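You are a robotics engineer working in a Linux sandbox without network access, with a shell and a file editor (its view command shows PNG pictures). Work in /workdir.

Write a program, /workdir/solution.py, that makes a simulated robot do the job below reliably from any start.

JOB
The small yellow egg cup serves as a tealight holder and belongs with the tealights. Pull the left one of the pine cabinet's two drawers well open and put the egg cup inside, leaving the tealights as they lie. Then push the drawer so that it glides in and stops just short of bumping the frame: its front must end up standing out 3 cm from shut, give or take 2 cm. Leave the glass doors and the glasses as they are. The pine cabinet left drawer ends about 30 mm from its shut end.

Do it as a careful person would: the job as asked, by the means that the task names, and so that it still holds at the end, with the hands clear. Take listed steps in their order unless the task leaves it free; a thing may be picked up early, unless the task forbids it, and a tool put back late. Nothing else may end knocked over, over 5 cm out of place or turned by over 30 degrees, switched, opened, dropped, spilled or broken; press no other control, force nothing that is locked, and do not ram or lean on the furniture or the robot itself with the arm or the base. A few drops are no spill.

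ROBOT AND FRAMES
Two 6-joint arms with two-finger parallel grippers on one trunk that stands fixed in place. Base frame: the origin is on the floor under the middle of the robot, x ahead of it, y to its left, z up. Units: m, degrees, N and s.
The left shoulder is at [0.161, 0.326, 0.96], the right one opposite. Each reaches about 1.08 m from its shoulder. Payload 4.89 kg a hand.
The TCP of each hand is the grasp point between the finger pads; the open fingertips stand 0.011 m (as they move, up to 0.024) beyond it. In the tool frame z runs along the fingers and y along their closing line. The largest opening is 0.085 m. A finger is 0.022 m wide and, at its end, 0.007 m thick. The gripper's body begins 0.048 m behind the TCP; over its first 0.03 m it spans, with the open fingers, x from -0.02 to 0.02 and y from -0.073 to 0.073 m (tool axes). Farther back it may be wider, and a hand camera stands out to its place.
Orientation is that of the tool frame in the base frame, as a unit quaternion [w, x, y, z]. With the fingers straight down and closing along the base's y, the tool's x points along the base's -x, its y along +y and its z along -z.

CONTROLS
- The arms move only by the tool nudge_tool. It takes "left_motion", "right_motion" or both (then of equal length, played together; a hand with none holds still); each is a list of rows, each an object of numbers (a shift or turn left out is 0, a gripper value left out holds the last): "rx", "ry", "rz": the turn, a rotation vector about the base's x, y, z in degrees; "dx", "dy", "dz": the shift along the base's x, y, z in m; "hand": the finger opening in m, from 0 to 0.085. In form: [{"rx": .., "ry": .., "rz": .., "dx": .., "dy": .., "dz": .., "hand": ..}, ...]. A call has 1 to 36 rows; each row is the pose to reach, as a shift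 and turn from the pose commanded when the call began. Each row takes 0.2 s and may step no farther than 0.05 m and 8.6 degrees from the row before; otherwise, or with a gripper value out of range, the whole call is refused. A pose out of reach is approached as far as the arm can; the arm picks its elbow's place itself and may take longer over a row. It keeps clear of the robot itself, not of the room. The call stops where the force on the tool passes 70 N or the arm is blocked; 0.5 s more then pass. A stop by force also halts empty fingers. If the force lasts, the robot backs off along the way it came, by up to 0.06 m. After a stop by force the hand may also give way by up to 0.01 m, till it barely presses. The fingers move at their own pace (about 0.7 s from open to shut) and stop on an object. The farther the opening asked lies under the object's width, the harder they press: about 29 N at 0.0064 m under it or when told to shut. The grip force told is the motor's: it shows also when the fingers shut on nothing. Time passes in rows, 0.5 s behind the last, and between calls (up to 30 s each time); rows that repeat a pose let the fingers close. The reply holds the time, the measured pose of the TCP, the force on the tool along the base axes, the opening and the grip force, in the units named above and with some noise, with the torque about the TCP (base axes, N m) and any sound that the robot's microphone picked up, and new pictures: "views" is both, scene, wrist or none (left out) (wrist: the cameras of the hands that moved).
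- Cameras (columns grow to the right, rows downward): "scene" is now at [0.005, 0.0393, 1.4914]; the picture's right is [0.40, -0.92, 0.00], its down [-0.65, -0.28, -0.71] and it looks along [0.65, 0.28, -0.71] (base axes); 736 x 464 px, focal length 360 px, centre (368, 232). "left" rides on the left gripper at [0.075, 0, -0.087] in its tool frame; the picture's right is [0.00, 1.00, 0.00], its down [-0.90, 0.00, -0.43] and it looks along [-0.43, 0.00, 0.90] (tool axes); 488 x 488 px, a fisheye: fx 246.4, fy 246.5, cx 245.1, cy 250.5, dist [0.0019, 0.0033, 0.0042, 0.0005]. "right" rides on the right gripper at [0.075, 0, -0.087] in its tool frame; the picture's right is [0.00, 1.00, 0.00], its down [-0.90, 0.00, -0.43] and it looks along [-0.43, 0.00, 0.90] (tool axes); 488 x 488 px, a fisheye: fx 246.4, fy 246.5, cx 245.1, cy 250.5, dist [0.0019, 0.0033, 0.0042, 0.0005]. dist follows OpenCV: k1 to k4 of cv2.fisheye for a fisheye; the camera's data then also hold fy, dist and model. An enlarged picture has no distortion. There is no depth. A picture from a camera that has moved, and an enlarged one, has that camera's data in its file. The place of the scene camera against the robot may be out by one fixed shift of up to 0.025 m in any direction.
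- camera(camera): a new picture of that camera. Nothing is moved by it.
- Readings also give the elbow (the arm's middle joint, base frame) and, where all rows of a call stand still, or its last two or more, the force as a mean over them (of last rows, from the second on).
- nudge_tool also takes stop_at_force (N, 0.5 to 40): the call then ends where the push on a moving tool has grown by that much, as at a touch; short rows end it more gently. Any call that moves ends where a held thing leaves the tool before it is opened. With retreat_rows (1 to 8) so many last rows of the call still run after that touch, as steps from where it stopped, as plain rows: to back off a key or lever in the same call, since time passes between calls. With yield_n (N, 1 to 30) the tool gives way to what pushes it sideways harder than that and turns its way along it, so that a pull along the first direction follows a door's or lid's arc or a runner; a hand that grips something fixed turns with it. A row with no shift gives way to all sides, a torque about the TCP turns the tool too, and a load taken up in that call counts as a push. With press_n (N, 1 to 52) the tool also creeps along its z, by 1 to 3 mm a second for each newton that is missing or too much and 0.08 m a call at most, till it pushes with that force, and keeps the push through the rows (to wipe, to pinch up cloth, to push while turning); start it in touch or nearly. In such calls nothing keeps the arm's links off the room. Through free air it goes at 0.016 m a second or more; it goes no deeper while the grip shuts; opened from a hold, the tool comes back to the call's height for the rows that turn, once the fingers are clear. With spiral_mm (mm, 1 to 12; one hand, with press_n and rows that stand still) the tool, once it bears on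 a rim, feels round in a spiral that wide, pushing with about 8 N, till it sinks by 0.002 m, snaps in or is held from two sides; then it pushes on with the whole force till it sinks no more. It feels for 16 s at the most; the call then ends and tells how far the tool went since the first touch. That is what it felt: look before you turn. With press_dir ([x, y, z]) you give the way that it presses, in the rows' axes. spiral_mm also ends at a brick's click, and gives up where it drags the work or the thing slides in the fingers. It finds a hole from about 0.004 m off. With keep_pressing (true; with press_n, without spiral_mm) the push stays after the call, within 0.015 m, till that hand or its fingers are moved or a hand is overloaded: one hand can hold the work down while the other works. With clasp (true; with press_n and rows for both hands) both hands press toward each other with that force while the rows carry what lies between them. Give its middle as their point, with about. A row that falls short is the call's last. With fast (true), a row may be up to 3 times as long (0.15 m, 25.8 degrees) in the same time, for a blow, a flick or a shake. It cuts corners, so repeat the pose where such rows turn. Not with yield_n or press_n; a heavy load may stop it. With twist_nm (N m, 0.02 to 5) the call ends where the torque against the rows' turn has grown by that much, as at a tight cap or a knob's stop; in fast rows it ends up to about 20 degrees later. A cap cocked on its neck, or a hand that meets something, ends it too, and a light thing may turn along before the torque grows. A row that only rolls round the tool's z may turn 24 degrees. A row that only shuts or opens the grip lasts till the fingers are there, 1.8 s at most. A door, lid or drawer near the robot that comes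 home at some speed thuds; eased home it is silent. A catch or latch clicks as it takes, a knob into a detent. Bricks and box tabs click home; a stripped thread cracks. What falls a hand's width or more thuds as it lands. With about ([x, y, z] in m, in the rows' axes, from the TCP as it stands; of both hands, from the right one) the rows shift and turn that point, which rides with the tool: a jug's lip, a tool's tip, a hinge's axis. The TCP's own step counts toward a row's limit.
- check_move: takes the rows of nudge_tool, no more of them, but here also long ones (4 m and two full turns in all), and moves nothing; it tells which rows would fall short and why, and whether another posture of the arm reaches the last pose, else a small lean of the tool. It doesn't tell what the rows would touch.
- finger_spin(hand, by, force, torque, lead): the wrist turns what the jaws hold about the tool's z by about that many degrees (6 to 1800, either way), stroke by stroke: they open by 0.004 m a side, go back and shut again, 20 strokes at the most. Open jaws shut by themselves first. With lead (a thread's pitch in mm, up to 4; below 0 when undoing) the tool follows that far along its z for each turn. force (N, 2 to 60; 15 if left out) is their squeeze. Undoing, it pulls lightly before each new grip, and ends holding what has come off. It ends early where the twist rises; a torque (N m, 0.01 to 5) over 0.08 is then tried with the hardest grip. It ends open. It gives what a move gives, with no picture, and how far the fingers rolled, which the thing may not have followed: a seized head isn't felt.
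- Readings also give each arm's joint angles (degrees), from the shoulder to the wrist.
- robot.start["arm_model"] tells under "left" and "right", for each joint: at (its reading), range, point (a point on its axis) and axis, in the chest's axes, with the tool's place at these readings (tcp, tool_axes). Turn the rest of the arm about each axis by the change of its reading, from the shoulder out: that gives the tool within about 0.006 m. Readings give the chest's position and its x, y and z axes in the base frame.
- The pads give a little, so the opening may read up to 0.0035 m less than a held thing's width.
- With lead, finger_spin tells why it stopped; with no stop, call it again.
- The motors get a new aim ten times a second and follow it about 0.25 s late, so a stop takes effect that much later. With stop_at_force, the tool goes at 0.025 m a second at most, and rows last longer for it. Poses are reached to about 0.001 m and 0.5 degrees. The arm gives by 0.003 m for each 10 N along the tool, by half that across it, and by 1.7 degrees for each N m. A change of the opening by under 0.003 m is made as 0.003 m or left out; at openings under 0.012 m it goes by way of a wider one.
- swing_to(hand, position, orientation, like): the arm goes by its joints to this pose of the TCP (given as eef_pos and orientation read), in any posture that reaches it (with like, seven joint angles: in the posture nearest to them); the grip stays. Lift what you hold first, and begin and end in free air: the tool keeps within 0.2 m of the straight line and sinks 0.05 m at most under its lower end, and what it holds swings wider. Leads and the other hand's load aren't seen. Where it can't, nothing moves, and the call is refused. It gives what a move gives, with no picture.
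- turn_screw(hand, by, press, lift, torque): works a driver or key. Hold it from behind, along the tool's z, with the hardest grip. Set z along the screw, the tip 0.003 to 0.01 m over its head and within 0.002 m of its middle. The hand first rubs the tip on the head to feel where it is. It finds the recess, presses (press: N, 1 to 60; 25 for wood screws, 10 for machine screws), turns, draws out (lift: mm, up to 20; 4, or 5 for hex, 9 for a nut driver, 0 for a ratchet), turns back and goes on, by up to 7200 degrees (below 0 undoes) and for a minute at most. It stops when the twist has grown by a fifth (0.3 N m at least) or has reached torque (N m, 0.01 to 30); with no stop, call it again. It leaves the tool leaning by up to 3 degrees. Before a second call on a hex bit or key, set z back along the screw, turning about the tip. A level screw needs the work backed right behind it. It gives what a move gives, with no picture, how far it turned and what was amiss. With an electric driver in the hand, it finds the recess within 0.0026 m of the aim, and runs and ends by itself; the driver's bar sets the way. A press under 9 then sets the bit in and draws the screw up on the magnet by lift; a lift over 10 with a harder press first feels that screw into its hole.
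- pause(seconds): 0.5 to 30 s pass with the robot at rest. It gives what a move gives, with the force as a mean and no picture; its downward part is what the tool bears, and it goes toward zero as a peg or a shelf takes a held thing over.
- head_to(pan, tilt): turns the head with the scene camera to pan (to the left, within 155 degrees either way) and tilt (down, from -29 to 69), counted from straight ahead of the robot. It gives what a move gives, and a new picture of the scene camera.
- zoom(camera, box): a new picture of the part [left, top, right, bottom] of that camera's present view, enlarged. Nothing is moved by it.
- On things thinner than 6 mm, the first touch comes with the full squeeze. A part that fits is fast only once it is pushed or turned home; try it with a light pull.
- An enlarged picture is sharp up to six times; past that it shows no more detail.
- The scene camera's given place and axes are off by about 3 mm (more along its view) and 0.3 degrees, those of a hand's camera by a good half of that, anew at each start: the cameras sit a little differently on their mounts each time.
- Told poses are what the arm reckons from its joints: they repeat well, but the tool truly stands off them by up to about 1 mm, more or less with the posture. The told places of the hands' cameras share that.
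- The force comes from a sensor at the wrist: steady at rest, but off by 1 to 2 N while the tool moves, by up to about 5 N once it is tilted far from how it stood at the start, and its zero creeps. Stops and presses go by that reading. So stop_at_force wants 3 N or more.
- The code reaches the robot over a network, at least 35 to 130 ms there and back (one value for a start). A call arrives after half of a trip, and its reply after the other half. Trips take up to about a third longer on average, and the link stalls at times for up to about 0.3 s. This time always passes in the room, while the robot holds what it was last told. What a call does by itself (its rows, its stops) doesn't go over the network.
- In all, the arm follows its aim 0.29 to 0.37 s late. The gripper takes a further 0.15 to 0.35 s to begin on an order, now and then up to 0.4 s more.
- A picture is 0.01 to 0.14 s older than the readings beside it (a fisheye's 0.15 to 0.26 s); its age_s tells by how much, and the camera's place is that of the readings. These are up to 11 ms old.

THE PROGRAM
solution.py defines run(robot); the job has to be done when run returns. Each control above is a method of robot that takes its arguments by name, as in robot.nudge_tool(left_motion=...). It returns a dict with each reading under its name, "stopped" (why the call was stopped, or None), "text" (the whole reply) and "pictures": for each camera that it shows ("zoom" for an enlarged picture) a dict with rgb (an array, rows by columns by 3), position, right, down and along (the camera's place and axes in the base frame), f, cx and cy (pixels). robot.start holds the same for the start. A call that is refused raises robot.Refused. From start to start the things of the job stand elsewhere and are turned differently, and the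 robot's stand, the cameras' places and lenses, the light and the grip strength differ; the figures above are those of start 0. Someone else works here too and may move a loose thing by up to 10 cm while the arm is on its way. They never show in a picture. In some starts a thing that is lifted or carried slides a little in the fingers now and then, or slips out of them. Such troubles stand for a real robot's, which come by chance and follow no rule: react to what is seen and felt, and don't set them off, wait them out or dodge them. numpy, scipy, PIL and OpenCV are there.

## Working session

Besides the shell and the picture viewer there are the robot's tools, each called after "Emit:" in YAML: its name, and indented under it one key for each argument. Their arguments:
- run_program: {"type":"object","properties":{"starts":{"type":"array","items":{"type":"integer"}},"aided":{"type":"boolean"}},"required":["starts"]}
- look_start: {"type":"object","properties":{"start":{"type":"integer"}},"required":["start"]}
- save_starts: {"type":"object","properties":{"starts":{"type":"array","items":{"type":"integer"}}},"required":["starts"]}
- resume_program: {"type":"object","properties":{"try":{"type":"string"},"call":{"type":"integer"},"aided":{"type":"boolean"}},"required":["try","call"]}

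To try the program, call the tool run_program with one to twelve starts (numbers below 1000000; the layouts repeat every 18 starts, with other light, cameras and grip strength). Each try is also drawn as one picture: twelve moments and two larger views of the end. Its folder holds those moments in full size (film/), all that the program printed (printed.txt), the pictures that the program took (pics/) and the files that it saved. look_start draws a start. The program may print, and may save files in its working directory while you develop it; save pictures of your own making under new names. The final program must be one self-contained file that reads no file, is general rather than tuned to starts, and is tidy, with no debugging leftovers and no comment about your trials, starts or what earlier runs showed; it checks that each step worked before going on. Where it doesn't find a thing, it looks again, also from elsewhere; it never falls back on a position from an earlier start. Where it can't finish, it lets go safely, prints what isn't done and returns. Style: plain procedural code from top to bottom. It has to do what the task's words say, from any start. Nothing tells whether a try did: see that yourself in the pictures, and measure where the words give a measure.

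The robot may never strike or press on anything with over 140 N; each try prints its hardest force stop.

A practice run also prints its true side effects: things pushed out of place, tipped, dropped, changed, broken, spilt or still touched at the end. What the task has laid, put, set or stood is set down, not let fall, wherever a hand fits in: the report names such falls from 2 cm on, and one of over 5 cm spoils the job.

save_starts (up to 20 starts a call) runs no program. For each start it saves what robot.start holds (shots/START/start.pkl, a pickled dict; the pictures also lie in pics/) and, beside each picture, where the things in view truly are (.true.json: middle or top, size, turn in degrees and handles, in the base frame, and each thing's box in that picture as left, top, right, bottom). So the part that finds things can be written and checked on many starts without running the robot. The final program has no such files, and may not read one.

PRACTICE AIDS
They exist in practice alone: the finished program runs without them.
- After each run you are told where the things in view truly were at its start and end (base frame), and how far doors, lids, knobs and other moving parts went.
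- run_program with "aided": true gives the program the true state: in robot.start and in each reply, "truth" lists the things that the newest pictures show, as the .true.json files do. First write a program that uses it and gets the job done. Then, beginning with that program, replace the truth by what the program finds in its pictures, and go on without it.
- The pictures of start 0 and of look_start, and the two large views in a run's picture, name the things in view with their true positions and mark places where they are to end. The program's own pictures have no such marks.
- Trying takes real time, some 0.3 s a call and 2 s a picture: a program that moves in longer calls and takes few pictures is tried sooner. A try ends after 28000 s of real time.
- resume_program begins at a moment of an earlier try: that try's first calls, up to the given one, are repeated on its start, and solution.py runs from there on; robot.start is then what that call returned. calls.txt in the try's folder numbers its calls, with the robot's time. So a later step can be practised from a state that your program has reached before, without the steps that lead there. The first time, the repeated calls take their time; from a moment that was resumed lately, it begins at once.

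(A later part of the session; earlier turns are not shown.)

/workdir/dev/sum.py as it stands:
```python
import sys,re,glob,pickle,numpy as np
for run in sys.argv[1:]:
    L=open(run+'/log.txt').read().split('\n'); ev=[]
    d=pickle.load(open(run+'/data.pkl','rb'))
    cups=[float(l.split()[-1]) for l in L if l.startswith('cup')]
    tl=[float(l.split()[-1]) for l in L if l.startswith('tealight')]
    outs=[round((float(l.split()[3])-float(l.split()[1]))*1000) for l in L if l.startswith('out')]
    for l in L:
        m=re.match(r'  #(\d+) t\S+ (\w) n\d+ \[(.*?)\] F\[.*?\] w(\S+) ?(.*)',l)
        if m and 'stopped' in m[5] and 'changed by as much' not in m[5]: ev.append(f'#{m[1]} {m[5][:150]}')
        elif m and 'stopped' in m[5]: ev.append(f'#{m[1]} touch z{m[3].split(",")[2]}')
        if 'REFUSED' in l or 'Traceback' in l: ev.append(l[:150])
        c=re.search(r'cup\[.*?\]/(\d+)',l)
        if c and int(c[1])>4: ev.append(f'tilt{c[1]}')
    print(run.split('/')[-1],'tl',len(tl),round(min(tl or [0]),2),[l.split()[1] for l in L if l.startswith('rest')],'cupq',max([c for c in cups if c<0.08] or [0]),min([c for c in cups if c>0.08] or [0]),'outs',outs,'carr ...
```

```bash
cd /workdir && for s in 16 19 21; do echo == $s; grep -v tealight runs/012_start$s/log.txt | sed -n '14,80p' | cut -c1-190 | sed -e 's/F\[[^]]*\]//' ; done | head -170
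```

```text
== 16
  #11 camera {'camera': 'left'}
out 0.2049 seen 0.2 1.047
  #12 t34.2 l n2 [0.495, 0.1094, 0.8859]  w0.066   cup[0.753, -0.174, 0.981]/0
look 0 65 0.3 0.03263 [21.19 12.07 107.5 142.8 80.31 158.5]
  #13 t38.9 l n18 [0.571, 0.0343, 1.0021]  w0.066   cup[0.753, -0.174, 0.981]/0
  #14 camera {'camera': 'left'}
rest 0.0193
  #15 camera {'camera': 'left'}
cup [0.029 -0.113 0.96] 0.02451
look 30 35 0.3 0.03284 [40.37 31.54 86.43 170.1 110.8 -164.6]
  #16 t45.5 l n26 [0.6123, -0.0174, 1.0231]  w0.066   cup[0.753, -0.174, 0.981]/0
  #17 t51.4 l n26 [0.6392, -0.0777, 1.0494]  w0.066   cup[0.753, -0.174, 0.981]/0
  #18 t57.3 l n26 [0.6445, -0.1397, 1.0786]  w0.066   cup[0.753, -0.174, 0.981]/0
  #19 camera {'camera': 'left'}
cup [0.0976 -0.032 0.96] 0.2505
carry 0.01 [0 55 0] [-0.0449 -0.08 0.817] [-30 55 0] gaps 0.02439 0.02758 0.03 0.02048
  #20 t65.2 l n26 [0.6643, -0.1439, 1.0536]  w0.066   cup[0.753, -0.174, 0.981]/0
  #21 t71.1 l n26 [0.6775, -0.1419, 1.0337]  w0.066   cup[0.753, -0.174, 0.981]/0
  #22 t77.0 l n26 [0.7053, -0.1289, 1.0133]  w0.066   cup[0.753, -0.174, 0.981]/0
  #23 camera {'camera': 'left'}
cup [0.0974 -0.0312 0.96] 0.2174
  #24 t79.3 l n7 [0.7218, -0.1446, 1.0071]  w0.066   cup[0.753, -0.174, 0.981]/0
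  #25 camera {'camera': 'left'}
cup [0.0968 -0.0308 0.96] 0.2163
  #26 t82.3 l n11 [0.748, -0.1691, 0.998]  w0.066   cup[0.753, -0.174, 0.981]/0
  #27 t84.0 l n2 [0.748, -0.1689, 0.9982]  w0.0428   cup[0.753, -0.174, 0.981]/0
  #28 t85.2 l n2 [0.748, -0.1691, 1.0098]  w0.0428   cup[0.753, -0.174, 0.993]/0
  #29 t88.5 l n13 [0.6147, -0.1037, 1.0109]  w0.0428   cup[0.617, -0.111, 0.994]/0
  #30 t91.4 l n11 [0.6146, -0.1033, 0.8849]  w0.0425   cup[0.617, -0.11, 0.868]/1
  #31 t95.3 l n18 [0.6151, -0.1034, 0.8557]  w0.0425 stopped in row 17 (left hand): the force on the tool changed by as much as was asked; the commanded pose now lies on th
  #32 t97.0 l n2 [0.6151, -0.1034, 0.8558]  w0.066   cup[0.617, -0.11, 0.838]/0
  #33 t100.4 l n13 [0.6146, -0.1031, 1.0097]  w0.066   cup[0.617, -0.11, 0.838]/0
  #34 camera {'camera': 'left'}
cup [-0.0435 -0.0822 0.817] 0.2603
push left [0.9397 0.0885 -0.3304] [-0.0263 -0.0821 0.9079] 0.02041
  #35 t103.2 l n2 [0.6146, -0.1031, 1.0102]  w0.0   cup[0.617, -0.11, 0.838]/0
  #36 t108.2 l n18 [0.4609, 0.042, 0.9072]  w0.0   cup[0.617, -0.11, 0.838]/0
  #37 t109.7 l n4 [0.4805, 0.022, 0.9084]  w0.0   cup[0.617, -0.11, 0.838]/0
  #38 t113.4 l n15 [0.6056, -0.1013, 0.9082]  w0.0   cup[0.738, -0.231, 0.838]/0
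  #39 t116.1 l n10 [0.5225, -0.0191, 0.9076]  w0.0   cup[0.738, -0.231, 0.838]/0
  #40 camera {'camera': 'left'}
out 0.03153 seen 0.031 1.246
== 19
  #11 camera {'camera': 'left'}
out 0.2034 seen 0.204 0.9425
  #12 t34.8 l n2 [0.5349, 0.1422, 0.8882]  w0.0661   cup[0.824, -0.141, 0.981]/0
look 0 65 0.3 0.03263 [16.99 13.94 105 141.3 78.68 154.6]
  #13 t39.8 l n19 [0.608, 0.0625, 1.0017]  w0.0661   cup[0.824, -0.141, 0.981]/0
  #14 camera {'camera': 'left'}
rest 0.0178
  #15 camera {'camera': 'left'}
cup [0.033 -0.1154 0.96] 0.02523
look 0 35 0.3 0.02673 [18.65 27.6 92.78 172.5 68.95 164.4]
  #16 t42.6 l n8 [0.7233, -0.0368, 1.0784]  w0.0661   cup[0.824, -0.141, 0.981]/0
  #17 camera {'camera': 'left'}
cup [0.12 -0.0028 0.96] 0.1707
carry 0.01 [0 55 0] [-0.0334 -0.07 0.817] [-30 55 0] gaps 0.004683 0.03 0.03 -0.0008914
carry 0.01 [5 40 0] [0.07 -0.02 0.96] [0 40 0] gaps 0.03482 0.03 0.03 0.03482
  #18 t48.6 l n5 [0.7723, -0.0972, 1.0117]  w0.0661   cup[0.874, -0.141, 0.981]/0
  #19 camera {'camera': 'left'}
cup [0.1584 0.0332 0.96] 0.1956
  #20 camera {'camera': 'left'}
cup [0.1574 0.0328 0.96] 0.1848
carry 0.01 [0 55 0] [-0.0334 -0.07 0.817] [-30 55 0] gaps -0.02546 0.03 0.03 -0.02877
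carry 0.01 [40 30 0] [0.07 -0.02 0.96] [40 30 0] gaps 0.0309 0.03 0.03 0.03077
  #21 t60.5 l n26 [0.784, -0.0944, 1.0372]  w0.0661   cup[0.874, -0.141, 0.981]/0
  #22 t66.4 l n26 [0.7877, -0.1162, 1.0394]  w0.0661   cup[0.874, -0.141, 0.981]/0
  #23 t72.2 l n26 [0.8072, -0.1358, 1.0104]  w0.0661   cup[0.874, -0.141, 0.981]/0
  #24 camera {'camera': 'left'}
cup [0.156 0.0332 0.96] 0.2163
  #25 t74.7 l n8 [0.831, -0.1367, 1.0033]  w0.0661   cup[0.874, -0.141, 0.981]/0
  #26 camera {'camera': 'left'}
cup [0.1558 0.0334 0.96] 0.1642
  #27 t77.7 l n11 [0.8662, -0.1394, 0.9951]  w0.0661   cup[0.874, -0.141, 0.981]/0
  #28 t79.2 l n2 [0.8662, -0.1394, 0.9953]  w0.0452   cup[0.875, -0.139, 0.981]/0
  #29 t80.2 l n2 [0.8664, -0.1393, 1.0067]  w0.0452   cup[0.875, -0.139, 0.992]/0
  #30 t82.7 l n9 [0.7675, -0.1173, 1.0075]  w0.0452   cup[0.776, -0.117, 0.993]/0
  #31 t85.1 l n10 [0.7683, -0.1167, 0.9955]  w0.0452 stopped in row 9 (left hand): the force on the tool changed by as much as was asked; the commanded pose now lies on the 
  #32 t86.5 l n2 [0.7683, -0.1167, 0.9955]  w0.0661   cup[0.777, -0.117, 0.981]/0
  #33 t88.4 l n6 [0.7085, -0.1126, 1.0108]  w0.0661   cup[0.777, -0.117, 0.981]/0
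  #34 camera {'camera': 'left'}
cup [0.0698 -0.0174 0.96] 0.2086
carry 0.01 [0 55 0] [-0.0334 -0.07 0.817] [-30 55 0] gaps 0.03712 0.03 0.03 0.03174
  #35 t96.4 l n25 [0.724, -0.0896, 1.0345]  w0.0661   cup[0.777, -0.117, 0.981]/0
  #36 t102.1 l n25 [0.7307, -0.0697, 1.0313]  w0.0661   cup[0.777, -0.117, 0.981]/0
  #37 t107.7 l n25 [0.7313, -0.0697, 1.013]  w0.0661   cup[0.777, -0.117, 0.981]/0
  #38 camera {'camera': 'left'}
cup [0.0714 -0.018 0.96] 0.2006
  #39 t110.1 l n8 [0.7497, -0.0877, 1.0074]  w0.0661   cup[0.777, -0.117, 0.981]/0
  #40 camera {'camera': 'left'}
cup [0.07 -0.0192 0.96] 0.2857
  #41 t112.9 l n10 [0.7728, -0.113, 0.9986]  w0.0661   cup[0.777, -0.117, 0.981]/0
  #42 t114.6 l n2 [0.7727, -0.1129, 0.9989]  w0.0455   cup[0.777, -0.116, 0.981]/0
  #43 t115.6 l n2 [0.7729, -0.1129, 1.0095]  w0.0455   cup[0.778, -0.116, 0.992]/0
  #44 t118.3 l n10 [0.667, -0.0752, 1.0106]  w0.0455   cup[0.669, -0.081, 0.993]/0
  #45 t121.1 l n11 [0.666, -0.0751, 0.8848]  w0.0455   cup[0.668, -0.08, 0.867]/0
  #46 t125.1 l n18 [0.6661, -0.0753, 0.8563]  w0.0455 stopped in row 17 (left hand): the force on the tool changed by as much as was asked; the commanded pose now lies on t
  #47 t126.5 l n2 [0.666, -0.0753, 0.8563]  w0.0664   cup[0.668, -0.08, 0.838]/0
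  #48 t129.8 l n13 [0.6657, -0.075, 1.0101]  w0.0664   cup[0.668, -0.08, 0.838]/0
  #49 camera {'camera': 'left'}
cup [-0.031 -0.0716 0.817] 0.2939
push left [0.9397 0.0885 -0.3304] [-0.0263 -0.0821 0.9079] 0.02041
  #50 t132.5 l n2 [0.6657, -0.0751, 1.0099]  w0.0   cup[0.668, -0.08, 0.838]/0
  #51 t137.7 l n19 [0.4988, 0.0701, 0.9082]  w0.0   cup[0.668, -0.08, 0.838]/0
  #52 t139.1 l n4 [0.5169, 0.0507, 0.9076]  w0.0   cup[0.668, -0.08, 0.838]/0
  #53 t142.8 l n15 [0.6437, -0.0729, 0.9081]  w0.0   cup[0.793, -0.206, 0.838]/0
  #54 t145.6 l n11 [0.5581, 0.0109, 0.9076]  w0.0   cup[0.793, -0.206, 0.838]/0
  #55 camera {'camera': 'left'}
out 0.02976 seen 0.024 1.038
== 21
  #11 t35.5 l n5 [0.5742, 0.1147, 0.8895]  w0.0501   cup[0.867, -0.161, 0.981]/0
  #12 camera {'camera': 'left'}
out 0.2033 seen 0.201 1.138
  #13 t37.3 l n2 [0.5742, 0.1148, 0.8895]  w0.066   cup[0.867, -0.161, 0.981]/0
look 0 65 0.3 0.03263 [18.78 19.78 97.13 139.6 79.33 156.2]
  #14 t42.4 l n20 [0.6438, 0.033, 1.0017]  w0.066   cup[0.867, -0.161, 0.981]/0
  #15 camera {'camera': 'left'}
rest 0.02271
  #16 camera {'camera': 'left'}
cup [0.031 -0.117 0.96] 0.02032
look 0 45 0.3 0.02505 [21.9 34.63 70.32 147.6 74.05 163.4]
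  #17 t45.5 l n9 [0.775, -0.0841, 1.1046]  w0.066   cup[0.867, -0.161, 0.981]/0
  #18 camera {'camera': 'left'}
cup [0.1198 0.0068 0.96] 0.2318
carry 0.01 [0 55 0] [-0.0333 -0.07 0.817] [-30 55 0] gaps 0.004849 0.02928 0.03 -0.0007046
carry 0.01 [30 40 0] [0.07 0 0.96] [30 40 0] gaps 0.03602 0.03 0.03 0.03602
  #19 t55.9 l n26 [0.6812, -0.135, 1.1427]  w0.066   cup[0.867, -0.161, 0.981]/0
  #20 t61.8 l n26 [0.7455, -0.1456, 1.0806]  w0.066   cup[0.867, -0.161, 0.981]/0
  #21 t67.8 l n26 [0.8008, -0.1469, 1.0117]  w0.066   cup[0.867, -0.161, 0.981]/0
  #22 camera {'camera': 'left'}
cup [0.1198 0.0102 0.96] 0.2455
  #23 t70.2 l n8 [0.8263, -0.1503, 1.0055]  w0.066   cup[0.867, -0.161, 0.981]/0
  #24 camera {'camera': 'left'}
cup [0.1198 0.0098 0.96] 0.1709
  #25 t73.3 l n11 [0.8606, -0.1605, 0.9959]  w0.066   cup[0.867, -0.161, 0.981]/0
  #26 t75.0 l n2 [0.8606, -0.1604, 0.9961]  w0.0452   cup[0.867, -0.161, 0.981]/0
  #27 t76.2 l n2 [0.8609, -0.1607, 1.008]  w0.0452   cup[0.867, -0.162, 0.993]/0
  #28 t77.9 l n5 [0.8189, -0.1318, 1.0087]  w0.0452   cup[0.825, -0.133, 0.994]/1
  #29 t80.5 l n10 [0.8183, -0.1321, 0.9961]  w0.0452 stopped in row 10 (left hand): the force on the tool changed by as much as was asked; the commanded pose now lies on th
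  #30 t82.3 l n2 [0.8183, -0.1321, 0.9961]  w0.066   cup[0.824, -0.133, 0.981]/0
  #31 t84.2 l n6 [0.7599, -0.117, 1.0111]  w0.066   cup[0.824, -0.133, 0.981]/0
  #32 camera {'camera': 'left'}
cup [0.07 -0.0008 0.96] 0.1972
carry 0.01 [5 55 0] [-0.0333 -0.07 0.817] [-30 55 0] gaps 0.03366 0.02928 0.03 0.02911
  #33 t91.5 l n26 [0.7626, -0.115, 1.0278]  w0.066   cup[0.824, -0.133, 0.981]/0
  #34 t97.5 l n26 [0.7579, -0.1092, 1.0257]  w0.066   cup[0.824, -0.133, 0.981]/0
  #35 t103.4 l n26 [0.7756, -0.093, 1.013]  w0.066   cup[0.824, -0.133, 0.981]/0
  #36 camera {'camera': 'left'}
cup [0.0702 -0.0036 0.96] 0.1773
  #37 t105.9 l n8 [0.7908, -0.1094, 1.0073]  w0.066   cup[0.824, -0.133, 0.981]/0
  #38 camera {'camera': 'left'}
cup [0.0692 -0.003 0.96] 0.2124
  #39 t109.0 l n11 [0.819, -0.1323, 0.9983]  w0.066   cup[0.824, -0.133, 0.981]/0
  #40 t110.7 l n2 [0.819, -0.1322, 0.9985]  w0.0428   cup[0.823, -0.135, 0.981]/0
  #41 t111.8 l n2 [0.819, -0.1322, 1.0096]  w0.0428   cup[0.824, -0.135, 0.992]/0
  #42 t114.7 l n11 [0.7022, -0.1062, 1.0106]  w0.0428   cup[0.704, -0.111, 0.993]/0
  #43 t117.7 l n11 [0.7018, -0.1049, 0.885]  w0.0428   cup[0.704, -0.11, 0.868]/1
  #44 t121.6 l n18 [0.7022, -0.1052, 0.8556]  w0.0428 stopped in row 17 (left hand): the force on the tool changed by as much as was asked; the commanded pose now lies on th
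  #45 t123.4 l n2 [0.7022, -0.1052, 0.8557]  w0.0664   cup[0.704, -0.11, 0.838]/0
  #46 t126.7 l n13 [0.7017, -0.1052, 1.0101]  w0.0664   cup[0.704, -0.11, 0.838]/0
  #47 camera {'camera': 'left'}
cup [-0.0303 -0.0728 0.817] 0.2597
push left [0.9397 0.0885 -0.3304] [-0.0263 -0.0821 0.9079] 0.02041
  #48 t129.5 l n2 [0.7017, -0.1052, 1.01]  w0.0   cup[0.704, -0.11, 0.838]/0
  #49 t136.3 l n26 [0.5339, 0.04, 0.9081]  w0.0   cup[0.704, -0.11, 0.838]/0
  #50 t137.8 l n4 [0.554, 0.021, 0.908]  w0.0   cup[0.704, -0.11, 0.838]/0
  #51 t141.5 l n15 [0.6778, -0.1033, 0.9078]  w0.0   cup[0.826, -0.233, 0.838]/0
  #52 t144.2 l n10 [0.5941, -0.0194, 0.9083]  w0.0   cup[0.826, -0.233, 0.838]/0
  #53 camera {'camera': 'left'}
```

Emit:
run_program:
  starts: [23,24,25,26,27,28,29,30,31,32,33,34]
  aided: true

```text
start 23: the program ran to its end; ended at 88 s after 36 calls; force stops 0; side effects: none; picture: runs/013_start23/film.png
truly, at the start (base frame, m): pine cabinet left drawer middle [0.846, -0.154, 0.851], slid to 0.0 (shut 0.0, open 0.215); egg cup middle [0.815, -0.172, 0.981], turned -40.0 degrees; pine cabinet left drawer inside top [0.892, -0.201, 0.817], turned -135.0 degrees; pine cabinet right glass door middle [0.501, -0.374, 1.476], turned to 0.0 degrees (shut 0.0, open 92.0); tumbler middle [0.566, -0.435, 1.265], turned -142.0 degrees; tumbler middle [0.627, -0.371, 1.265], turned -132.0 degrees; tumbler middle [0.502, -0.498, 1.265], turned -130.0 degrees; tumbler middle [0.691, -0.31, 1.265], turned -150.0 degrees; pine cabinet left glass door middle [0.772, 0.186, 1.476], turned to 90.0 degrees (shut 0.0, open 92.0); tumbler middle [0.754, -0.248, 1.265], turned -133.0 degrees; wine glass middle [0.608, -0.443, 1.055], turned -133.0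 degrees; wine glass middle [0.677, -0.372, 1.055], turned -131.0 degrees; wine glass middle [0.538, -0.511, 1.055], turned -129.0 degrees
truly, at the end (base frame, m): pine cabinet left drawer middle [0.823, -0.131, 0.851], slid to 0.0325 (shut 0.0, open 0.215); egg cup middle [0.825, -0.232, 0.838], turned -70.0 degrees; pine cabinet left drawer inside top [0.869, -0.178, 0.817], turned -135.0 degrees; wine glass middle [0.677, -0.372, 1.055], turned -131.0 degrees; pine cabinet right drawer middle [0.564, -0.437, 0.851], slid to 0.0 (shut 0.0, open 0.215); tumbler middle [0.817, -0.186, 1.265], turned -115.0 degrees; pine cabinet right glass door middle [0.501, -0.374, 1.476], turned to 0.0 degrees (shut 0.0, open 92.0); tumbler middle [0.754, -0.248, 1.265], turned -133.0 degrees
truly, parts that move: pine cabinet left drawer slides from 0 (shut) to 215 (open) mm: 0 at the start, 0 to 203.8 on the way, 32.5 at the end; pine cabinet right glass door turns from 0 (shut) to 92 (open) degrees: 0 at the start, 0 to 0 on the way, 0 at the end; pine cabinet left glass door turns from 0 (shut) to 92 (open) degrees: 90 at the start, 90 to 90 on the way, 90 at the end; pine cabinet right drawer slides from 0 (shut) to 215 (open) mm: 0 at the start, 0 to 0 on the way, 0 at the end; pine cabinet left lower door turns from 0 (shut) to 92 (open) degrees: 0 at the start, 0 to 0 on the way, 0 at the end

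start 24: the program ran to its end; ended at 10 s after 3 calls; force stops 0; side effects: pine right glass door is still touched; picture: runs/013_start24/film.png
truly, at the start (base frame, m): pine cabinet left drawer middle [0.811, -0.048, 0.851], slid to 0.0 (shut 0.0, open 0.215); egg cup middle [0.8, -0.02, 0.981], turned 95.0 degrees; tumbler middle [0.467, -0.392, 1.265], turned -130.0 degrees; pine cabinet left glass door middle [0.736, 0.293, 1.476], turned to 90.0 degrees (shut 0.0, open 92.0); wine glass middle [0.517, -0.348, 1.055], turned -129.0 degrees; tumbler middle [0.531, -0.329, 1.265], turned -142.0 degrees; tumbler middle [0.782, -0.079, 1.265], turned -115.0 degrees; tumbler middle [0.841, -0.016, 1.265], turned -139.0 degrees; tumbler middle [0.719, -0.141, 1.265], turned -133.0 degrees; tumbler middle [0.904, 0.047, 1.265], turned -150.0 degrees
truly, at the end (base frame, m): pine cabinet left drawer middle [0.811, -0.048, 0.851], slid to 0.0 (shut 0.0, open 0.215); egg cup middle [0.8, -0.02, 0.981], turned 95.0 degrees; pine cabinet right glass door middle [0.466, -0.268, 1.476], turned to 0.0 degrees (shut 0.0, open 92.0); tumbler middle [0.467, -0.392, 1.265], turned -130.0 degrees; pine cabinet left glass door middle [0.736, 0.293, 1.476], turned to 90.0 degrees (shut 0.0, open 92.0); tumbler middle [0.531, -0.329, 1.265], turned -142.0 degrees; tumbler middle [0.782, -0.079, 1.265], turned -115.0 degrees; tumbler middle [0.841, -0.016, 1.265], turned -139.0 degrees; tumbler middle [0.592, -0.264, 1.265], turned -132.0 degrees; tumbler middle [0.719, -0.141, 1.265], turned -133.0 degrees; tumbler middle [0.904, 0.047, 1.265], turned -150.0 degrees
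truly, parts that move: pine cabinet left drawer slides from 0 (shut) to 215 (open) mm: 0 at the start, 0 to 0 on the way, 0 at the end; pine cabinet left glass door turns from 0 (shut) to 92 (open) degrees: 90 at the start, 90 to 90 on the way, 90 at the end; pine cabinet right glass door turns from 0 (shut) to 92 (open) degrees: 0 at the start, 0 to 0.1 on the way, 0 at the end
Stopped: the right arm finds no clear way. Not done: pulling the drawer open, putting the egg cup in, pushing the drawer in

start 25: the program ran to its end; ended at 91 s after 37 calls; force stops 0; side effects: none; picture: runs/013_start25/film.png
truly, at the start (base frame, m): pine cabinet left drawer middle [0.882, -0.119, 0.851], slid to 0.0 (shut 0.0, open 0.215); egg cup middle [0.883, -0.083, 0.981], turned 76.0 degrees; pine cabinet right glass door middle [0.536, -0.339, 1.476], turned to 0.0 degrees (shut 0.0, open 92.0); tumbler middle [0.601, -0.4, 1.265], turned -142.0 degrees; tumbler middle [0.538, -0.463, 1.265], turned -130.0 degrees; tumbler middle [0.663, -0.335, 1.265], turned -132.0 degrees; tumbler middle [0.727, -0.275, 1.265], turned -150.0 degrees; wine glass middle [0.651, -0.415, 1.055], turned -133.0 degrees; wine glass middle [0.581, -0.484, 1.055], turned -129.0 degrees; tumbler middle [0.79, -0.212, 1.265], turned -133.0 degrees; wine glass middle [0.721, -0.344, 1.055], turned -131.0 degrees; tumbler middle [0.852, -0.15, 1.265], turned -115.0 degrees
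truly, at the end (base frame, m): pine cabinet left drawer middle [0.861, -0.098, 0.851], slid to 0.0299 (shut 0.0, open 0.215); egg cup middle [0.863, -0.2, 0.838], turned 36.0 degrees; pine cabinet left drawer inside top [0.906, -0.144, 0.817], turned -135.0 degrees; wine glass middle [0.721, -0.344, 1.055], turned -131.0 degrees; pine cabinet right drawer middle [0.599, -0.402, 0.851], slid to 0.0 (shut 0.0, open 0.215); tumbler middle [0.852, -0.15, 1.265], turned -115.0 degrees; tumbler middle [0.79, -0.212, 1.265], turned -133.0 degrees
truly, parts that move: pine cabinet left drawer slides from 0 (shut) to 215 (open) mm: 0 at the start, 0 to 203.5 on the way, 29.9 at the end; pine cabinet right glass door turns from 0 (shut) to 92 (open) degrees: 0 at the start, 0 to 0 on the way, 0 at the end; pine cabinet right drawer slides from 0 (shut) to 215 (open) mm: 0 at the start, 0 to 0 on the way, 0 at the end; pine cabinet left lower door turns from 0 (shut) to 92 (open) degrees: 0 at the start, 0 to 0 on the way, 0 at the end

start 26: the program ran to its end; ended at 133 s after 48 calls; force stops 0; side effects: none; picture: runs/013_start26/film.png
truly, at the start (base frame, m): pine cabinet left drawer middle [0.658, 0.489, 0.851], slid to 0.0 (shut 0.0, open 0.215); egg cup middle [0.632, 0.46, 0.981], turned -21.0 degrees; tumbler middle [0.658, 0.003, 1.265], turned -85.0 degrees; pine cabinet right glass door middle [0.569, 0.09, 1.476], turned to 0.0 degrees (shut 0.0, open 92.0); tumbler middle [0.658, 0.092, 1.265], turned -97.0 degrees; tumbler middle [0.656, 0.181, 1.265], turned -87.0 degrees; tumbler middle [0.658, 0.27, 1.265], turned -105.0 degrees; tumbler middle [0.659, 0.358, 1.265], turned -88.0 degrees; pine cabinet left glass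 door middle [0.364, 0.677, 1.476], turned to 90.0 degrees (shut 0.0, open 92.0); wine glass middle [0.78, 0.019, 1.055], turned -84.0 degrees
truly, at the end (base frame, m): pine cabinet left drawer middle [0.628, 0.489, 0.851], slid to 0.0291 (shut 0.0, open 0.215); egg cup middle [0.7, 0.419, 0.838], turned -37.0 degrees; pine cabinet left drawer inside top [0.693, 0.488, 0.817], turned -90.0 degrees; tumbler middle [0.656, 0.533, 1.265], turned -94.0 degrees; tumbler middle [0.656, 0.622, 1.265], turned -105.0 degrees; tumbler middle [0.659, 0.446, 1.265], turned -70.0 degrees
truly, parts that move: pine cabinet left drawer slides from 0 (shut) to 215 (open) mm: 0 at the start, 0 to 203.9 on the way, 29.1 at the end; pine cabinet right glass door turns from 0 (shut) to 92 (open) degrees: 0 at the start, 0 to 0 on the way, 0 at the end; pine cabinet left glass door turns from 0 (shut) to 92 (open) degrees: 90 at the start, 90 to 90 on the way, 90 at the end; pine cabinet right drawer slides from 0 (shut) to 215 (open) mm: 0 at the start, 0 to 0 on the way, 0 at the end; pine cabinet left lower door turns from 0 (shut) to 92 (open) degrees: 0 at the start, 0 to 0 on the way, 0 at the end

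start 27: the program ran to its end; ended at 112 s after 49 calls; force stops 0; side effects: none; picture: runs/013_start27/film.png
truly, at the start (base frame, m): pine cabinet left drawer middle [0.811, -0.119, 0.851], slid to 0.0 (shut 0.0, open 0.215); egg cup middle [0.892, -0.189, 0.981], turned -17.0 degrees; tumbler middle [0.531, -0.4, 1.265], turned -142.0 degrees; tumbler middle [0.592, -0.335, 1.265], turned -132.0 degrees; tumbler middle [0.467, -0.463, 1.265], turned -130.0 degrees; pine cabinet right glass door middle [0.466, -0.339, 1.476], turned to 0.0 degrees (shut 0.0, open 92.0); pine cabinet left glass door middle [0.737, 0.222, 1.476], turned to 90.0 degrees (shut 0.0, open 92.0); tumbler middle [0.719, -0.212, 1.265], turned -133.0 degrees; wine glass middle [0.591, -0.426, 1.055], turned -133.0 degrees; wine glass middle [0.66, -0.355, 1.055], turned -131.0 degrees; wine glass middle [0.521, -0.494, 1.055], turned -129.0 degrees; tumbler middle [0.781, -0.15, 1.265], turned -115.0 degrees
truly, at the end (base frame, m): pine cabinet left drawer middle [0.79, -0.098, 0.851], slid to 0.0295 (shut 0.0, open 0.215); egg cup middle [0.792, -0.197, 0.838], turned -55.0 degrees; pine cabinet left drawer inside top [0.835, -0.145, 0.817], turned -135.0 degrees; tealight middle [0.812, -0.123, 0.825], turned -121.0 degrees; tealight middle [0.854, -0.077, 0.825], turned -134.0 degrees; tealight middle [0.901, -0.035, 0.825], turned -129.0 degrees; pine cabinet right glass door middle [0.466, -0.339, 1.476], turned to 0.0 degrees (shut 0.0, open 92.0); wine glass middle [0.66, -0.355, 1.055], turned -131.0 degrees; pine cabinet right drawer middle [0.529, -0.402, 0.851], slid to 0.0 (shut 0.0, open 0.215); tumbler middle [0.781, -0.15, 1.265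], turned -115.0 degrees; tumbler middle [0.719, -0.212, 1.265], turned -133.0 degrees
truly, parts that move: pine cabinet left drawer slides from 0 (shut) to 215 (open) mm: 0 at the start, 0 to 203.7 on the way, 29.5 at the end; pine cabinet right glass door turns from 0 (shut) to 92 (open) degrees: 0 at the start, 0 to 0 on the way, 0 at the end; pine cabinet left glass door turns from 0 (shut) to 92 (open) degrees: 90 at the start, 90 to 90 on the way, 90 at the end; pine cabinet right drawer slides from 0 (shut) to 215 (open) mm: 0 at the start, 0 to 0 on the way, 0 at the end; pine cabinet left lower door turns from 0 (shut) to 92 (open) degrees: 0 at the start, 0 to 0 on the way, 0 at the end

start 28: the program ran to its end; ended at 113 s after 49 calls; force stops 0; side effects: none; picture: runs/013_start28/film.png
truly, at the start (base frame, m): pine cabinet left drawer middle [0.811, -0.119, 0.851], slid to 0.0 (shut 0.0, open 0.215); egg cup middle [0.895, -0.204, 0.981], turned 74.0 degrees; tumbler middle [0.531, -0.4, 1.265], turned -142.0 degrees; pine cabinet right glass door middle [0.466, -0.338, 1.476], turned to 0.0 degrees (shut 0.0, open 92.0); tumbler middle [0.592, -0.335, 1.265], turned -132.0 degrees; tumbler middle [0.467, -0.463, 1.265], turned -130.0 degrees; tumbler middle [0.656, -0.274, 1.265], turned -150.0 degrees; pine cabinet left glass door middle [0.736, 0.222, 1.476], turned to 90.0 degrees (shut 0.0, open 92.0); tumbler middle [0.719, -0.212, 1.265], turned -133.0 degrees; wine glass middle [0.608, -0.442, 1.055], turned -133.0 degrees; wine glass middle [0.538, -0.51, 1.055], turned -129.0 degrees; coffee cup middle [0.652, -0.279, 1.523], turned -136.0 degrees; wine glass middle [0.677, -0.371, 1.055], turned -131.0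 degrees; tumbler middle [0.841, -0.087, 1.265], turned -139.0 degrees; tumbler middle [0.782, -0.15, 1.265], turned -115.0 degrees; tumbler middle [0.904, -0.024, 1.265], turned -150.0 degrees
truly, at the end (base frame, m): pine cabinet left drawer middle [0.789, -0.097, 0.851], slid to 0.0305 (shut 0.0, open 0.215); egg cup middle [0.792, -0.198, 0.838], turned 38.0 degrees; pine cabinet left drawer inside top [0.835, -0.144, 0.817], turned -135.0 degrees; tealight middle [0.812, -0.122, 0.825], turned -121.0 degrees; tealight middle [0.854, -0.076, 0.825], turned -134.0 degrees; tealight middle [0.901, -0.033, 0.825], turned -129.0 degrees; pine cabinet right glass door middle [0.466, -0.338, 1.476], turned to 0.0 degrees (shut 0.0, open 92.0); pine cabinet right drawer middle [0.529, -0.402, 0.851], slid to 0.0 (shut 0.0, open 0.215); wine glass middle [0.677, -0.371, 1.055], turned -131.0 degrees; tumbler middle [0.782, -0.15, 1.265], turned -115.0 degrees; tumbler middle [0.719, -0.212, 1.265], turned -133.0 degrees
truly, parts that move: pine cabinet left drawer slides from 0 (shut) to 215 (open) mm: 0 at the start, 0 to 204.4 on the way, 30.5 at the end; pine cabinet right glass door turns from 0 (shut) to 92 (open) degrees: 0 at the start, 0 to 0 on the way, 0 at the end; pine cabinet left glass door turns from 0 (shut) to 92 (open) degrees: 90 at the start, 90 to 90 on the way, 90 at the end; pine cabinet right drawer slides from 0 (shut) to 215 (open) mm: 0 at the start, 0 to 0 on the way, 0 at the end; pine cabinet left lower door turns from 0 (shut) to 92 (open) degrees: 0 at the start, 0 to 0 on the way, 0 at the end

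start 29: the program ran to its end; ended at 92 s after 40 calls; force stops 0; side effects: none; picture: runs/013_start29/film.png
truly, at the start (base frame, m): pine cabinet left drawer middle [0.846, -0.084, 0.851], slid to 0.0 (shut 0.0, open 0.215); egg cup middle [0.846, -0.021, 0.981], turned 141.0 degrees; tumbler middle [0.627, -0.3, 1.265], turned -132.0 degrees; tumbler middle [0.566, -0.364, 1.265], turned -142.0 degrees; tumbler middle [0.502, -0.427, 1.265], turned -130.0 degrees; tumbler middle [0.754, -0.177, 1.265], turned -133.0 degrees; pine cabinet right glass door middle [0.501, -0.303, 1.476], turned to 0.0 degrees (shut 0.0, open 92.0); wine glass middle [0.676, -0.44, 1.055], turned -133.0 degrees; pine cabinet left glass door middle [0.772, 0.257, 1.476], turned to 90.0 degrees (shut 0.0, open 92.0); wine glass middle [0.745, -0.369, 1.055], turned -131.0 degrees; tumbler middle [0.817, -0.115, 1.265], turned -115.0 degrees; wine glass middle [0.606, -0.508, 1.055], turned -129.0 degrees; pine cabinet right drawer middle [0.564, -0.367, 0.851], slid to 0.0 (shut 0.0, open 0.215); coffee cup middle [0.576, -0.35, 1.523], turned -136.0 degrees; coffee cup middle [0.687, -0.244, 1.523], turned -136.0 degrees
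truly, at the end (base frame, m): pine cabinet left drawer middle [0.826, -0.063, 0.851], slid to 0.0288 (shut 0.0, open 0.215); egg cup middle [0.826, -0.164, 0.838], turned 119.0 degrees; pine cabinet left drawer inside top [0.871, -0.11, 0.817], turned -135.0 degrees; tealight middle [0.848, -0.088, 0.825], turned -121.0 degrees; tealight middle [0.89, -0.042, 0.825], turned -134.0 degrees; tealight middle [0.937, 0.0, 0.825], turned -129.0 degrees; pine cabinet right drawer middle [0.564, -0.367, 0.851], slid to 0.0 (shut 0.0, open 0.215); pine cabinet right glass door middle [0.501, -0.303, 1.476], turned to 0.0 degrees (shut 0.0, open 92.0); tumbler middle [0.817, -0.115, 1.265], turned -115.0 degrees; tumbler middle [0.754, -0.177, 1.265], turned -133.0 degrees
truly, parts that move: pine cabinet left drawer slides from 0 (shut) to 215 (open) mm: 0 at the start, 0 to 203.5 on the way, 28.8 at the end; pine cabinet right glass door turns from 0 (shut) to 92 (open) degrees: 0 at the start, 0 to 0 on the way, 0 at the end; pine cabinet left glass door turns from 0 (shut) to 92 (open) degrees: 90 at the start, 90 to 90 on the way, 90 at the end; pine cabinet right drawer slides from 0 (shut) to 215 (open) mm: 0 at the start, 0 to 0 on the way, 0 at the end; pine cabinet left lower door turns from 0 (shut) to 92 (open) degrees: 0 at the start, 0 to 0 on the way, 0 at the end

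start 30: the program ran to its end; ended at 114 s after 49 calls; force stops 0; side effects: none; picture: runs/013_start30/film.png
truly, at the start (base frame, m): pine cabinet left drawer middle [0.846, -0.083, 0.851], slid to 0.0 (shut 0.0, open 0.215); egg cup middle [0.834, -0.107, 0.981], turned 117.0 degrees; pine cabinet left glass door middle [0.772, 0.257, 1.476], turned to 90.0 degrees (shut 0.0, open 92.0); tumbler middle [0.691, -0.239, 1.265], turned -150.0 degrees; pine cabinet right glass door middle [0.501, -0.303, 1.476], turned to 0.0 degrees (shut 0.0, open 92.0); wine glass middle [0.589, -0.491, 1.055], turned -129.0 degrees; wine glass middle [0.659, -0.423, 1.055], turned -133.0 degrees; tumbler middle [0.755, -0.177, 1.265], turned -133.0 degrees; pine cabinet right drawer middle [0.564, -0.366, 0.851], slid to 0.0 (shut 0.0, open 0.215); wine glass middle [0.728, -0.352, 1.055], turned -131.0 degrees; tumbler middle [0.876, -0.052, 1.265], turned -139.0 degrees; tumbler middle [0.817, -0.115, 1.265], turned -115.0 degrees; tumbler middle [0.939, 0.011, 1.265], turned -150.0 degrees
truly, at the end (base frame, m): pine cabinet left drawer middle [0.825, -0.062, 0.851], slid to 0.0304 (shut 0.0, open 0.215); egg cup middle [0.825, -0.164, 0.838], turned 90.0 degrees; pine cabinet left drawer inside top [0.87, -0.108, 0.817], turned -135.0 degrees; tealight middle [0.847, -0.087, 0.825], turned -121.0 degrees; tealight middle [0.889, -0.041, 0.825], turned -134.0 degrees; tealight middle [0.936, 0.002, 0.825], turned -129.0 degrees; pine cabinet right drawer middle [0.564, -0.366, 0.851], slid to 0.0 (shut 0.0, open 0.215); pine cabinet right glass door middle [0.501, -0.303, 1.476], turned to 0.0 degrees (shut 0.0, open 92.0); tumbler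 middle [0.817, -0.115, 1.265], turned -115.0 degrees; tumbler middle [0.755, -0.177, 1.265], turned -133.0 degrees
truly, parts that move: pine cabinet left drawer slides from 0 (shut) to 215 (open) mm: 0 at the start, 0 to 203.7 on the way, 30.4 at the end; pine cabinet left glass door turns from 0 (shut) to 92 (open) degrees: 90 at the start, 90 to 90 on the way, 90 at the end; pine cabinet right glass door turns from 0 (shut) to 92 (open) degrees: 0 at the start, 0 to 0 on the way, 0 at the end; pine cabinet right drawer slides from 0 (shut) to 215 (open) mm: 0 at the start, 0 to 0 on the way, 0 at the end; pine cabinet left lower door turns from 0 (shut) to 92 (open) degrees: 0 at the start, 0 to 0 on the way, 0 at the end

start 31: the program ran to its end; ended at 158 s after 58 calls; force stops 0; side effects: none; picture: runs/013_start31/film.png
truly, at the start (base frame, m): pine cabinet left drawer middle [0.846, -0.083, 0.851], slid to 0.0 (shut 0.0, open 0.215); egg cup middle [0.828, -0.116, 0.981], turned -49.0 degrees; tumbler middle [0.691, -0.239, 1.265], turned -150.0 degrees; pine cabinet right glass door middle [0.501, -0.303, 1.476], turned to 0.0 degrees (shut 0.0, open 92.0); tumbler middle [0.755, -0.177, 1.265], turned -133.0 degrees; pine cabinet left glass door middle [0.772, 0.257, 1.476], turned to 90.0 degrees (shut 0.0, open 92.0); wine glass middle [0.67, -0.433, 1.055], turned -133.0 degrees; pine cabinet right drawer middle [0.564, -0.366, 0.851], slid to 0.0 (shut 0.0, open 0.215); wine glass middle [0.6, -0.502, 1.055], turned -129.0 degrees; wine glass middle [0.739, -0.362, 1.055], turned -131.0 degrees
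truly, at the end (base frame, m): pine cabinet left drawer middle [0.824, -0.061, 0.851], slid to 0.0315 (shut 0.0, open 0.215); egg cup middle [0.824, -0.162, 0.838], turned -79.0 degrees; pine cabinet left drawer inside top [0.869, -0.107, 0.817], turned -135.0 degrees; tealight middle [0.846, -0.086, 0.825], turned -121.0 degrees; tealight middle [0.888, -0.04, 0.825], turned -134.0 degrees; tealight middle [0.935, 0.003, 0.825], turned -129.0 degrees; pine cabinet right drawer middle [0.564, -0.366, 0.851], slid to 0.0 (shut 0.0, open 0.215); pine cabinet right glass door middle [0.501, -0.303, 1.476], turned to 0.0 degrees (shut 0.0, open 92.0); tumbler middle [0.817, -0.115, 1.265], turned -115.0 degrees; tumbler middle [0.755, -0.177, 1.265], turned -133.0 degrees
truly, parts that move: pine cabinet left drawer slides from 0 (shut) to 215 (open) mm: 0 at the start, 0 to 203.8 on the way, 31.5 at the end; pine cabinet right glass door turns from 0 (shut) to 92 (open) degrees: 0 at the start, 0 to 0 on the way, 0 at the end; pine cabinet left glass door turns from 0 (shut) to 92 (open) degrees: 90 at the start, 90 to 90 on the way, 90 at the end; pine cabinet right drawer slides from 0 (shut) to 215 (open) mm: 0 at the start, 0 to 0 on the way, 0 at the end; pine cabinet left lower door turns from 0 (shut) to 92 (open) degrees: 0 at the start, 0 to 0 on the way, 0 at the end

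start 32: the program ran to its end; ended at 175 s after 62 calls; force stops 0; side effects: none; picture: runs/013_start32/film.png
truly, at the start (base frame, m): pine cabinet left drawer middle [0.608, 0.489, 0.851], slid to 0.0 (shut 0.0, open 0.215); egg cup middle [0.647, 0.531, 0.981], turned -30.0 degrees; tumbler middle [0.608, 0.092, 1.265], turned -97.0 degrees; tumbler middle [0.609, 0.446, 1.265], turned -70.0 degrees; tumbler middle [0.606, 0.181, 1.265], turned -87.0 degrees; tumbler middle [0.609, 0.358, 1.265], turned -88.0 degrees; tumbler middle [0.606, 0.533, 1.265], turned -94.0 degrees; wine glass middle [0.663, 0.019, 1.055], turned -84.0 degrees; wine glass middle [0.663, 0.117, 1.055], turned -88.0 degrees; tumbler middle [0.608, 0.27, 1.265], turned -105.0 degrees; tumbler middle [0.606, 0.622, 1.265], turned -105.0 degrees; wine glass middle [0.662, 0.216, 1.055], turned -86.0 degrees; pine cabinet right glass door middle [0.519, 0.09, 1.476], turned to 0.0 degrees (shut 0.0, open 92.0); pine cabinet right drawer middle [0.608, 0.09, 0.851], slid to 0.0 (shut 0.0, open 0.215); pine cabinet left glass door middle [0.314, 0.677, 1.476], turned to 90.0 degrees (shut 0.0, open 92.0); coffee cup middle [0.608, 0.416, 1.523], turned -88.0 degrees
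truly, at the end (base frame, m): pine cabinet left drawer middle [0.581, 0.489, 0.851], slid to 0.0271 (shut 0.0, open 0.215); egg cup middle [0.656, 0.418, 0.838], turned -66.0 degrees; pine cabinet left drawer inside top [0.645, 0.488, 0.817], turned -90.0 degrees; tealight middle [0.549, 0.372, 0.825], turned -74.0 degrees; tealight middle [0.549, 0.434, 0.825], turned -104.0 degrees; tealight middle [0.551, 0.497, 0.825], turned -102.0 degrees; tealight middle [0.614, 0.488, 0.825], turned -76.0 degrees; tealight middle [0.611, 0.55, 0.825], turned -89.0 degrees; wine glass middle [0.662, 0.216, 1.055], turned -86.0 degrees; pine cabinet right drawer middle [0.608, 0.09, 0.851], slid to 0.0 (shut 0.0, open 0.215); tealight middle [0.614, 0.613, 0.825], turned -84.0 degrees; wine glass middle [0.663, 0.117, 1.055], turned -88.0 degrees; tumbler middle [0.609, 0.358, 1.265], turned -88.0 degrees; tumbler middle [0.608, 0.27, 1.265], turned -105.0 degrees; tumbler middle [0.609, 0.446, 1.265], turned -70.0 degrees
truly, parts that move: pine cabinet left drawer slides from 0 (shut) to 215 (open) mm: 0 at the start, 0 to 204.4 on the way, 27.1 at the end; pine cabinet right glass door turns from 0 (shut) to 92 (open) degrees: 0 at the start, 0 to 0 on the way, 0 at the end; pine cabinet right drawer slides from 0 (shut) to 215 (open) mm: 0 at the start, 0 to 0 on the way, 0 at the end; pine cabinet left glass door turns from 0 (shut) to 92 (open) degrees: 90 at the start, 90 to 90 on the way, 90 at the end; pine cabinet left lower door turns from 0 (shut) to 92 (open) degrees: 0 at the start, 0 to 0 on the way, 0 at the end

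start 33: the program ran to its end; ended at 85 s after 36 calls; force stops 0; side effects: none; picture: runs/013_start33/film.png
truly, at the start (base frame, m): pine cabinet left drawer middle [0.811, -0.119, 0.851], slid to 0.0 (shut 0.0, open 0.215); egg cup middle [0.779, -0.12, 0.981], turned 109.0 degrees; tumbler middle [0.592, -0.335, 1.265], turned -132.0 degrees; tumbler middle [0.531, -0.4, 1.265], turned -142.0 degrees; pine cabinet right glass door middle [0.466, -0.339, 1.476], turned to 0.0 degrees (shut 0.0, open 92.0); tumbler middle [0.467, -0.463, 1.265], turned -130.0 degrees; tumbler middle [0.656, -0.275, 1.265], turned -150.0 degrees; wine glass middle [0.574, -0.363, 1.055], turned -133.0 degrees; wine glass middle [0.503, -0.433, 1.055], turned -129.0 degrees; wine glass middle [0.643, -0.293, 1.055], turned -131.0 degrees; tumbler middle [0.719, -0.212, 1.265], turned -133.0 degrees; pine cabinet left glass door middle [0.737, 0.222, 1.476], turned to 90.0 degrees (shut 0.0, open 92.0); tumbler middle [0.781, -0.15, 1.265], turned -115.0 degrees
truly, at the end (base frame, m): pine cabinet left drawer middle [0.791, -0.099, 0.851], slid to 0.0286 (shut 0.0, open 0.215); egg cup middle [0.793, -0.2, 0.838], turned 83.0 degrees; pine cabinet left drawer inside top [0.836, -0.145, 0.817], turned -135.0 degrees; tealight middle [0.813, -0.124, 0.825], turned -121.0 degrees; tealight middle [0.855, -0.078, 0.825], turned -134.0 degrees; tealight middle [0.902, -0.035, 0.825], turned -129.0 degrees; wine glass middle [0.643, -0.293, 1.055], turned -131.0 degrees; pine cabinet right glass door middle [0.466, -0.339, 1.476], turned to 0.0 degrees (shut 0.0, open 92.0); wine glass middle [0.574, -0.363, 1.055], turned -133.0 degrees; pine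 cabinet right drawer middle [0.529, -0.402, 0.851], slid to 0.0 (shut 0.0, open 0.215); tumbler middle [0.781, -0.15, 1.265], turned -115.0 degrees; tumbler middle [0.719, -0.212, 1.265], turned -133.0 degrees
truly, parts that move: pine cabinet left drawer slides from 0 (shut) to 215 (open) mm: 0 at the start, 0 to 204.5 on the way, 28.6 at the end; pine cabinet right glass door turns from 0 (shut) to 92 (open) degrees: 0 at the start, 0 to 0 on the way, 0 at the end; pine cabinet left glass door turns from 0 (shut) to 92 (open) degrees: 90 at the start, 90 to 90 on the way, 90 at the end; pine cabinet right drawer slides from 0 (shut) to 215 (open) mm: 0 at the start, 0 to 0 on the way, 0 at the end; pine cabinet left lower door turns from 0 (shut) to 92 (open) degrees: 0 at the start, 0 to 0 on the way, 0 at the end

start 34: the program ran to its end; ended at 120 s after 40 calls; force stops 0; side effects: none; picture: runs/013_start34/film.png
truly, at the start (base frame, m): pine cabinet left drawer middle [0.776, -0.154, 0.851], slid to 0.0 (shut 0.0, open 0.215); egg cup middle [0.753, -0.174, 0.981], turned 27.0 degrees; tumbler middle [0.557, -0.371, 1.265], turned -132.0 degrees; tumbler middle [0.495, -0.435, 1.265], turned -142.0 degrees; wine glass middle [0.54, -0.397, 1.055], turned -133.0 degrees; tumbler middle [0.432, -0.498, 1.265], turned -130.0 degrees; wine glass middle [0.609, -0.327, 1.055], turned -131.0 degrees; wine glass middle [0.47, -0.467, 1.055], turned -129.0 degrees; pine cabinet right glass door middle [0.43, -0.374, 1.476], turned to 0.0 degrees (shut 0.0, open 92.0); tumbler middle [0.684, -0.247, 1.265], turned -133.0 degrees; pine cabinet left glass door middle [0.701, 0.186, 1.476], turned to 90.0 degrees (shut 0.0,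 open 92.0); tumbler middle [0.746, -0.185, 1.265], turned -115.0 degrees; tumbler middle [0.806, -0.122, 1.265], turned -139.0 degrees; coffee cup middle [0.617, -0.314, 1.523], turned -136.0 degrees
truly, at the end (base frame, m): pine cabinet left drawer middle [0.753, -0.132, 0.851], slid to 0.0315 (shut 0.0, open 0.215); egg cup middle [0.741, -0.233, 0.838], turned -4.0 degrees; pine cabinet left drawer inside top [0.799, -0.178, 0.817], turned -135.0 degrees; tealight middle [0.776, -0.157, 0.825], turned -121.0 degrees; tealight middle [0.818, -0.11, 0.825], turned -134.0 degrees; tealight middle [0.865, -0.068, 0.825], turned -129.0 degrees; wine glass middle [0.609, -0.327, 1.055], turned -131.0 degrees; pine cabinet right glass door middle [0.43, -0.374, 1.476], turned to 0.0 degrees (shut 0.0, open 92.0); wine glass middle [0.54, -0.397, 1.055], turned -133.0 degrees; pine cabinet right drawer middle [0.493, -0.437, 0.851], slid to 0.0 (shut 0.0, open 0.215); tumbler middle [0.746, -0.185, 1.265], turned -115.0 degrees; tumbler middle [0.684, -0.247, 1.265], turned -133.0 degrees
truly, parts that move: pine cabinet left drawer slides from 0 (shut) to 215 (open) mm: 0 at the start, 0 to 203.2 on the way, 31.5 at the end; pine cabinet right glass door turns from 0 (shut) to 92 (open) degrees: 0 at the start, 0 to 0 on the way, 0 at the end; pine cabinet left glass door turns from 0 (shut) to 92 (open) degrees: 90 at the start, 90 to 90 on the way, 90 at the end; pine cabinet right drawer slides from 0 (shut) to 215 (open) mm: 0 at the start, 0 to 0 on the way, 0 at the end; pine cabinet left lower door turns from 0 (shut) to 92 (open) degrees: 0 at the start, 0 to 0 on the way, 0 at the end
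```

```bash
cd /workdir && cat runs/013_start24/log.txt | cut -c1-330; cat runs/013_start24/calls.txt | cut -c1-200; python3 dev/sum.py runs/013_* | cut -c1-260
```

```text
cabinet [0.7415 0.0221 -44.42] 3.061
pull left [0.9397 0 -0.342] [0.342 0 0.9397] 0.205 0.02877
  #1 t6.6 r n32 [0.2988, -0.4974, 1.4447] F[0.6, -0.7, 0.1] w0.0853 stopped in row 18 (right hand): the arm was blocked; the commanded pose is now the measured one the right wrist leant on something, up to 53 N | stops so far: 1 cup[0.8, -0.02, 0.981]/0
  #2 t8.1 r n17 [0.2926, -0.4924, 1.4514] F[0.6, -0.2, 0.0] w0.0853 stopped in row 4 (right hand): the arm was blocked; the commanded pose is now the measured one the right wrist leant on something, up to 27 N | stops so far: 2 cup[0.8, -0.02, 0.981]/0
  #3 t9.6 r n16 [0.2876, -0.4882, 1.4573] F[0.2, -0.4, -0.4] w0.0853 stopped in row 3 (right hand): the arm was blocked; the commanded pose is now the measured one the right wrist leant on something, up to 22 N | stops so far: 3 cup[0.8, -0.02, 0.981]/0
1 6.6 s nudge_tool
2 8.1 s nudge_tool
3 9.6 s nudge_tool
013_start23 tl 8 0.27 ['0.03371'] cupq 0.02817 0.2193 outs [-1, 0] carries 1 ['#27 touch z 0.8554']
013_start24 tl 0 0 [] cupq 0 0 outs [] carries 0 ['#1 stopped in row 18 (right hand): the arm was blocked; the commanded pose is now the measured one the right wrist leant on something, up to 53 N | stops', '#2 stopped in row 4 (right hand): the arm was blocke
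013_start25 tl 8 0.26 ['0.01195'] cupq 0.04374 0.1752 outs [-4, -2] carries 1 ['#28 touch z 0.8563']
013_start26 tl 8 0.23 ['0.0265'] cupq 0.01937 0.1703 outs [-2, 0, 4] carries 1 ['#39 touch z 0.8555']
013_start27 tl 8 0.27 ['0.04962'] cupq 0.03113 0.1736 outs [-4, -5] carries 3 ['tilt6', '#27 touch z 0.9954', '#40 touch z 0.8555']
013_start28 tl 8 0.29 ['0.01472'] cupq 0.02787 0.1466 outs [-3, -2] carries 3 ['tilt6', '#27 touch z 0.9954', '#40 touch z 0.8571']
013_start29 tl 8 0.26 ['0.01594'] cupq 0.03525 0.1886 outs [0, -6] carries 2 ['#31 touch z 0.8557']
013_start30 tl 8 0.27 ['0.0209'] cupq 0.02637 0.1726 outs [-1, -2] carries 3 ['#27 touch z 0.9964', '#40 touch z 0.8553']
013_start31 tl 8 0.2 ['0.007822'] cupq 0.01984 0.1684 outs [-2, -1] carries 6 ['#34 touch z 0.9986', '#49 touch z 0.8559']
013_start32 tl 7 0.26 ['0.02623'] cupq 0.02325 0.1587 outs [7, 0, 2] carries 3 ['#38 touch z 0.9957', '#51 touch z 0.8549']
013_start33 tl 8 0.28 ['0.03086'] cupq 0.0231 0.1775 outs [-4, -4] carries 1 ['#27 touch z 0.8557']
013_start34 tl 8 0.27 ['0.01521'] cupq 0.02783 0.1927 outs [-2, -1] carries 1 ['#31 touch z 0.8552']
```

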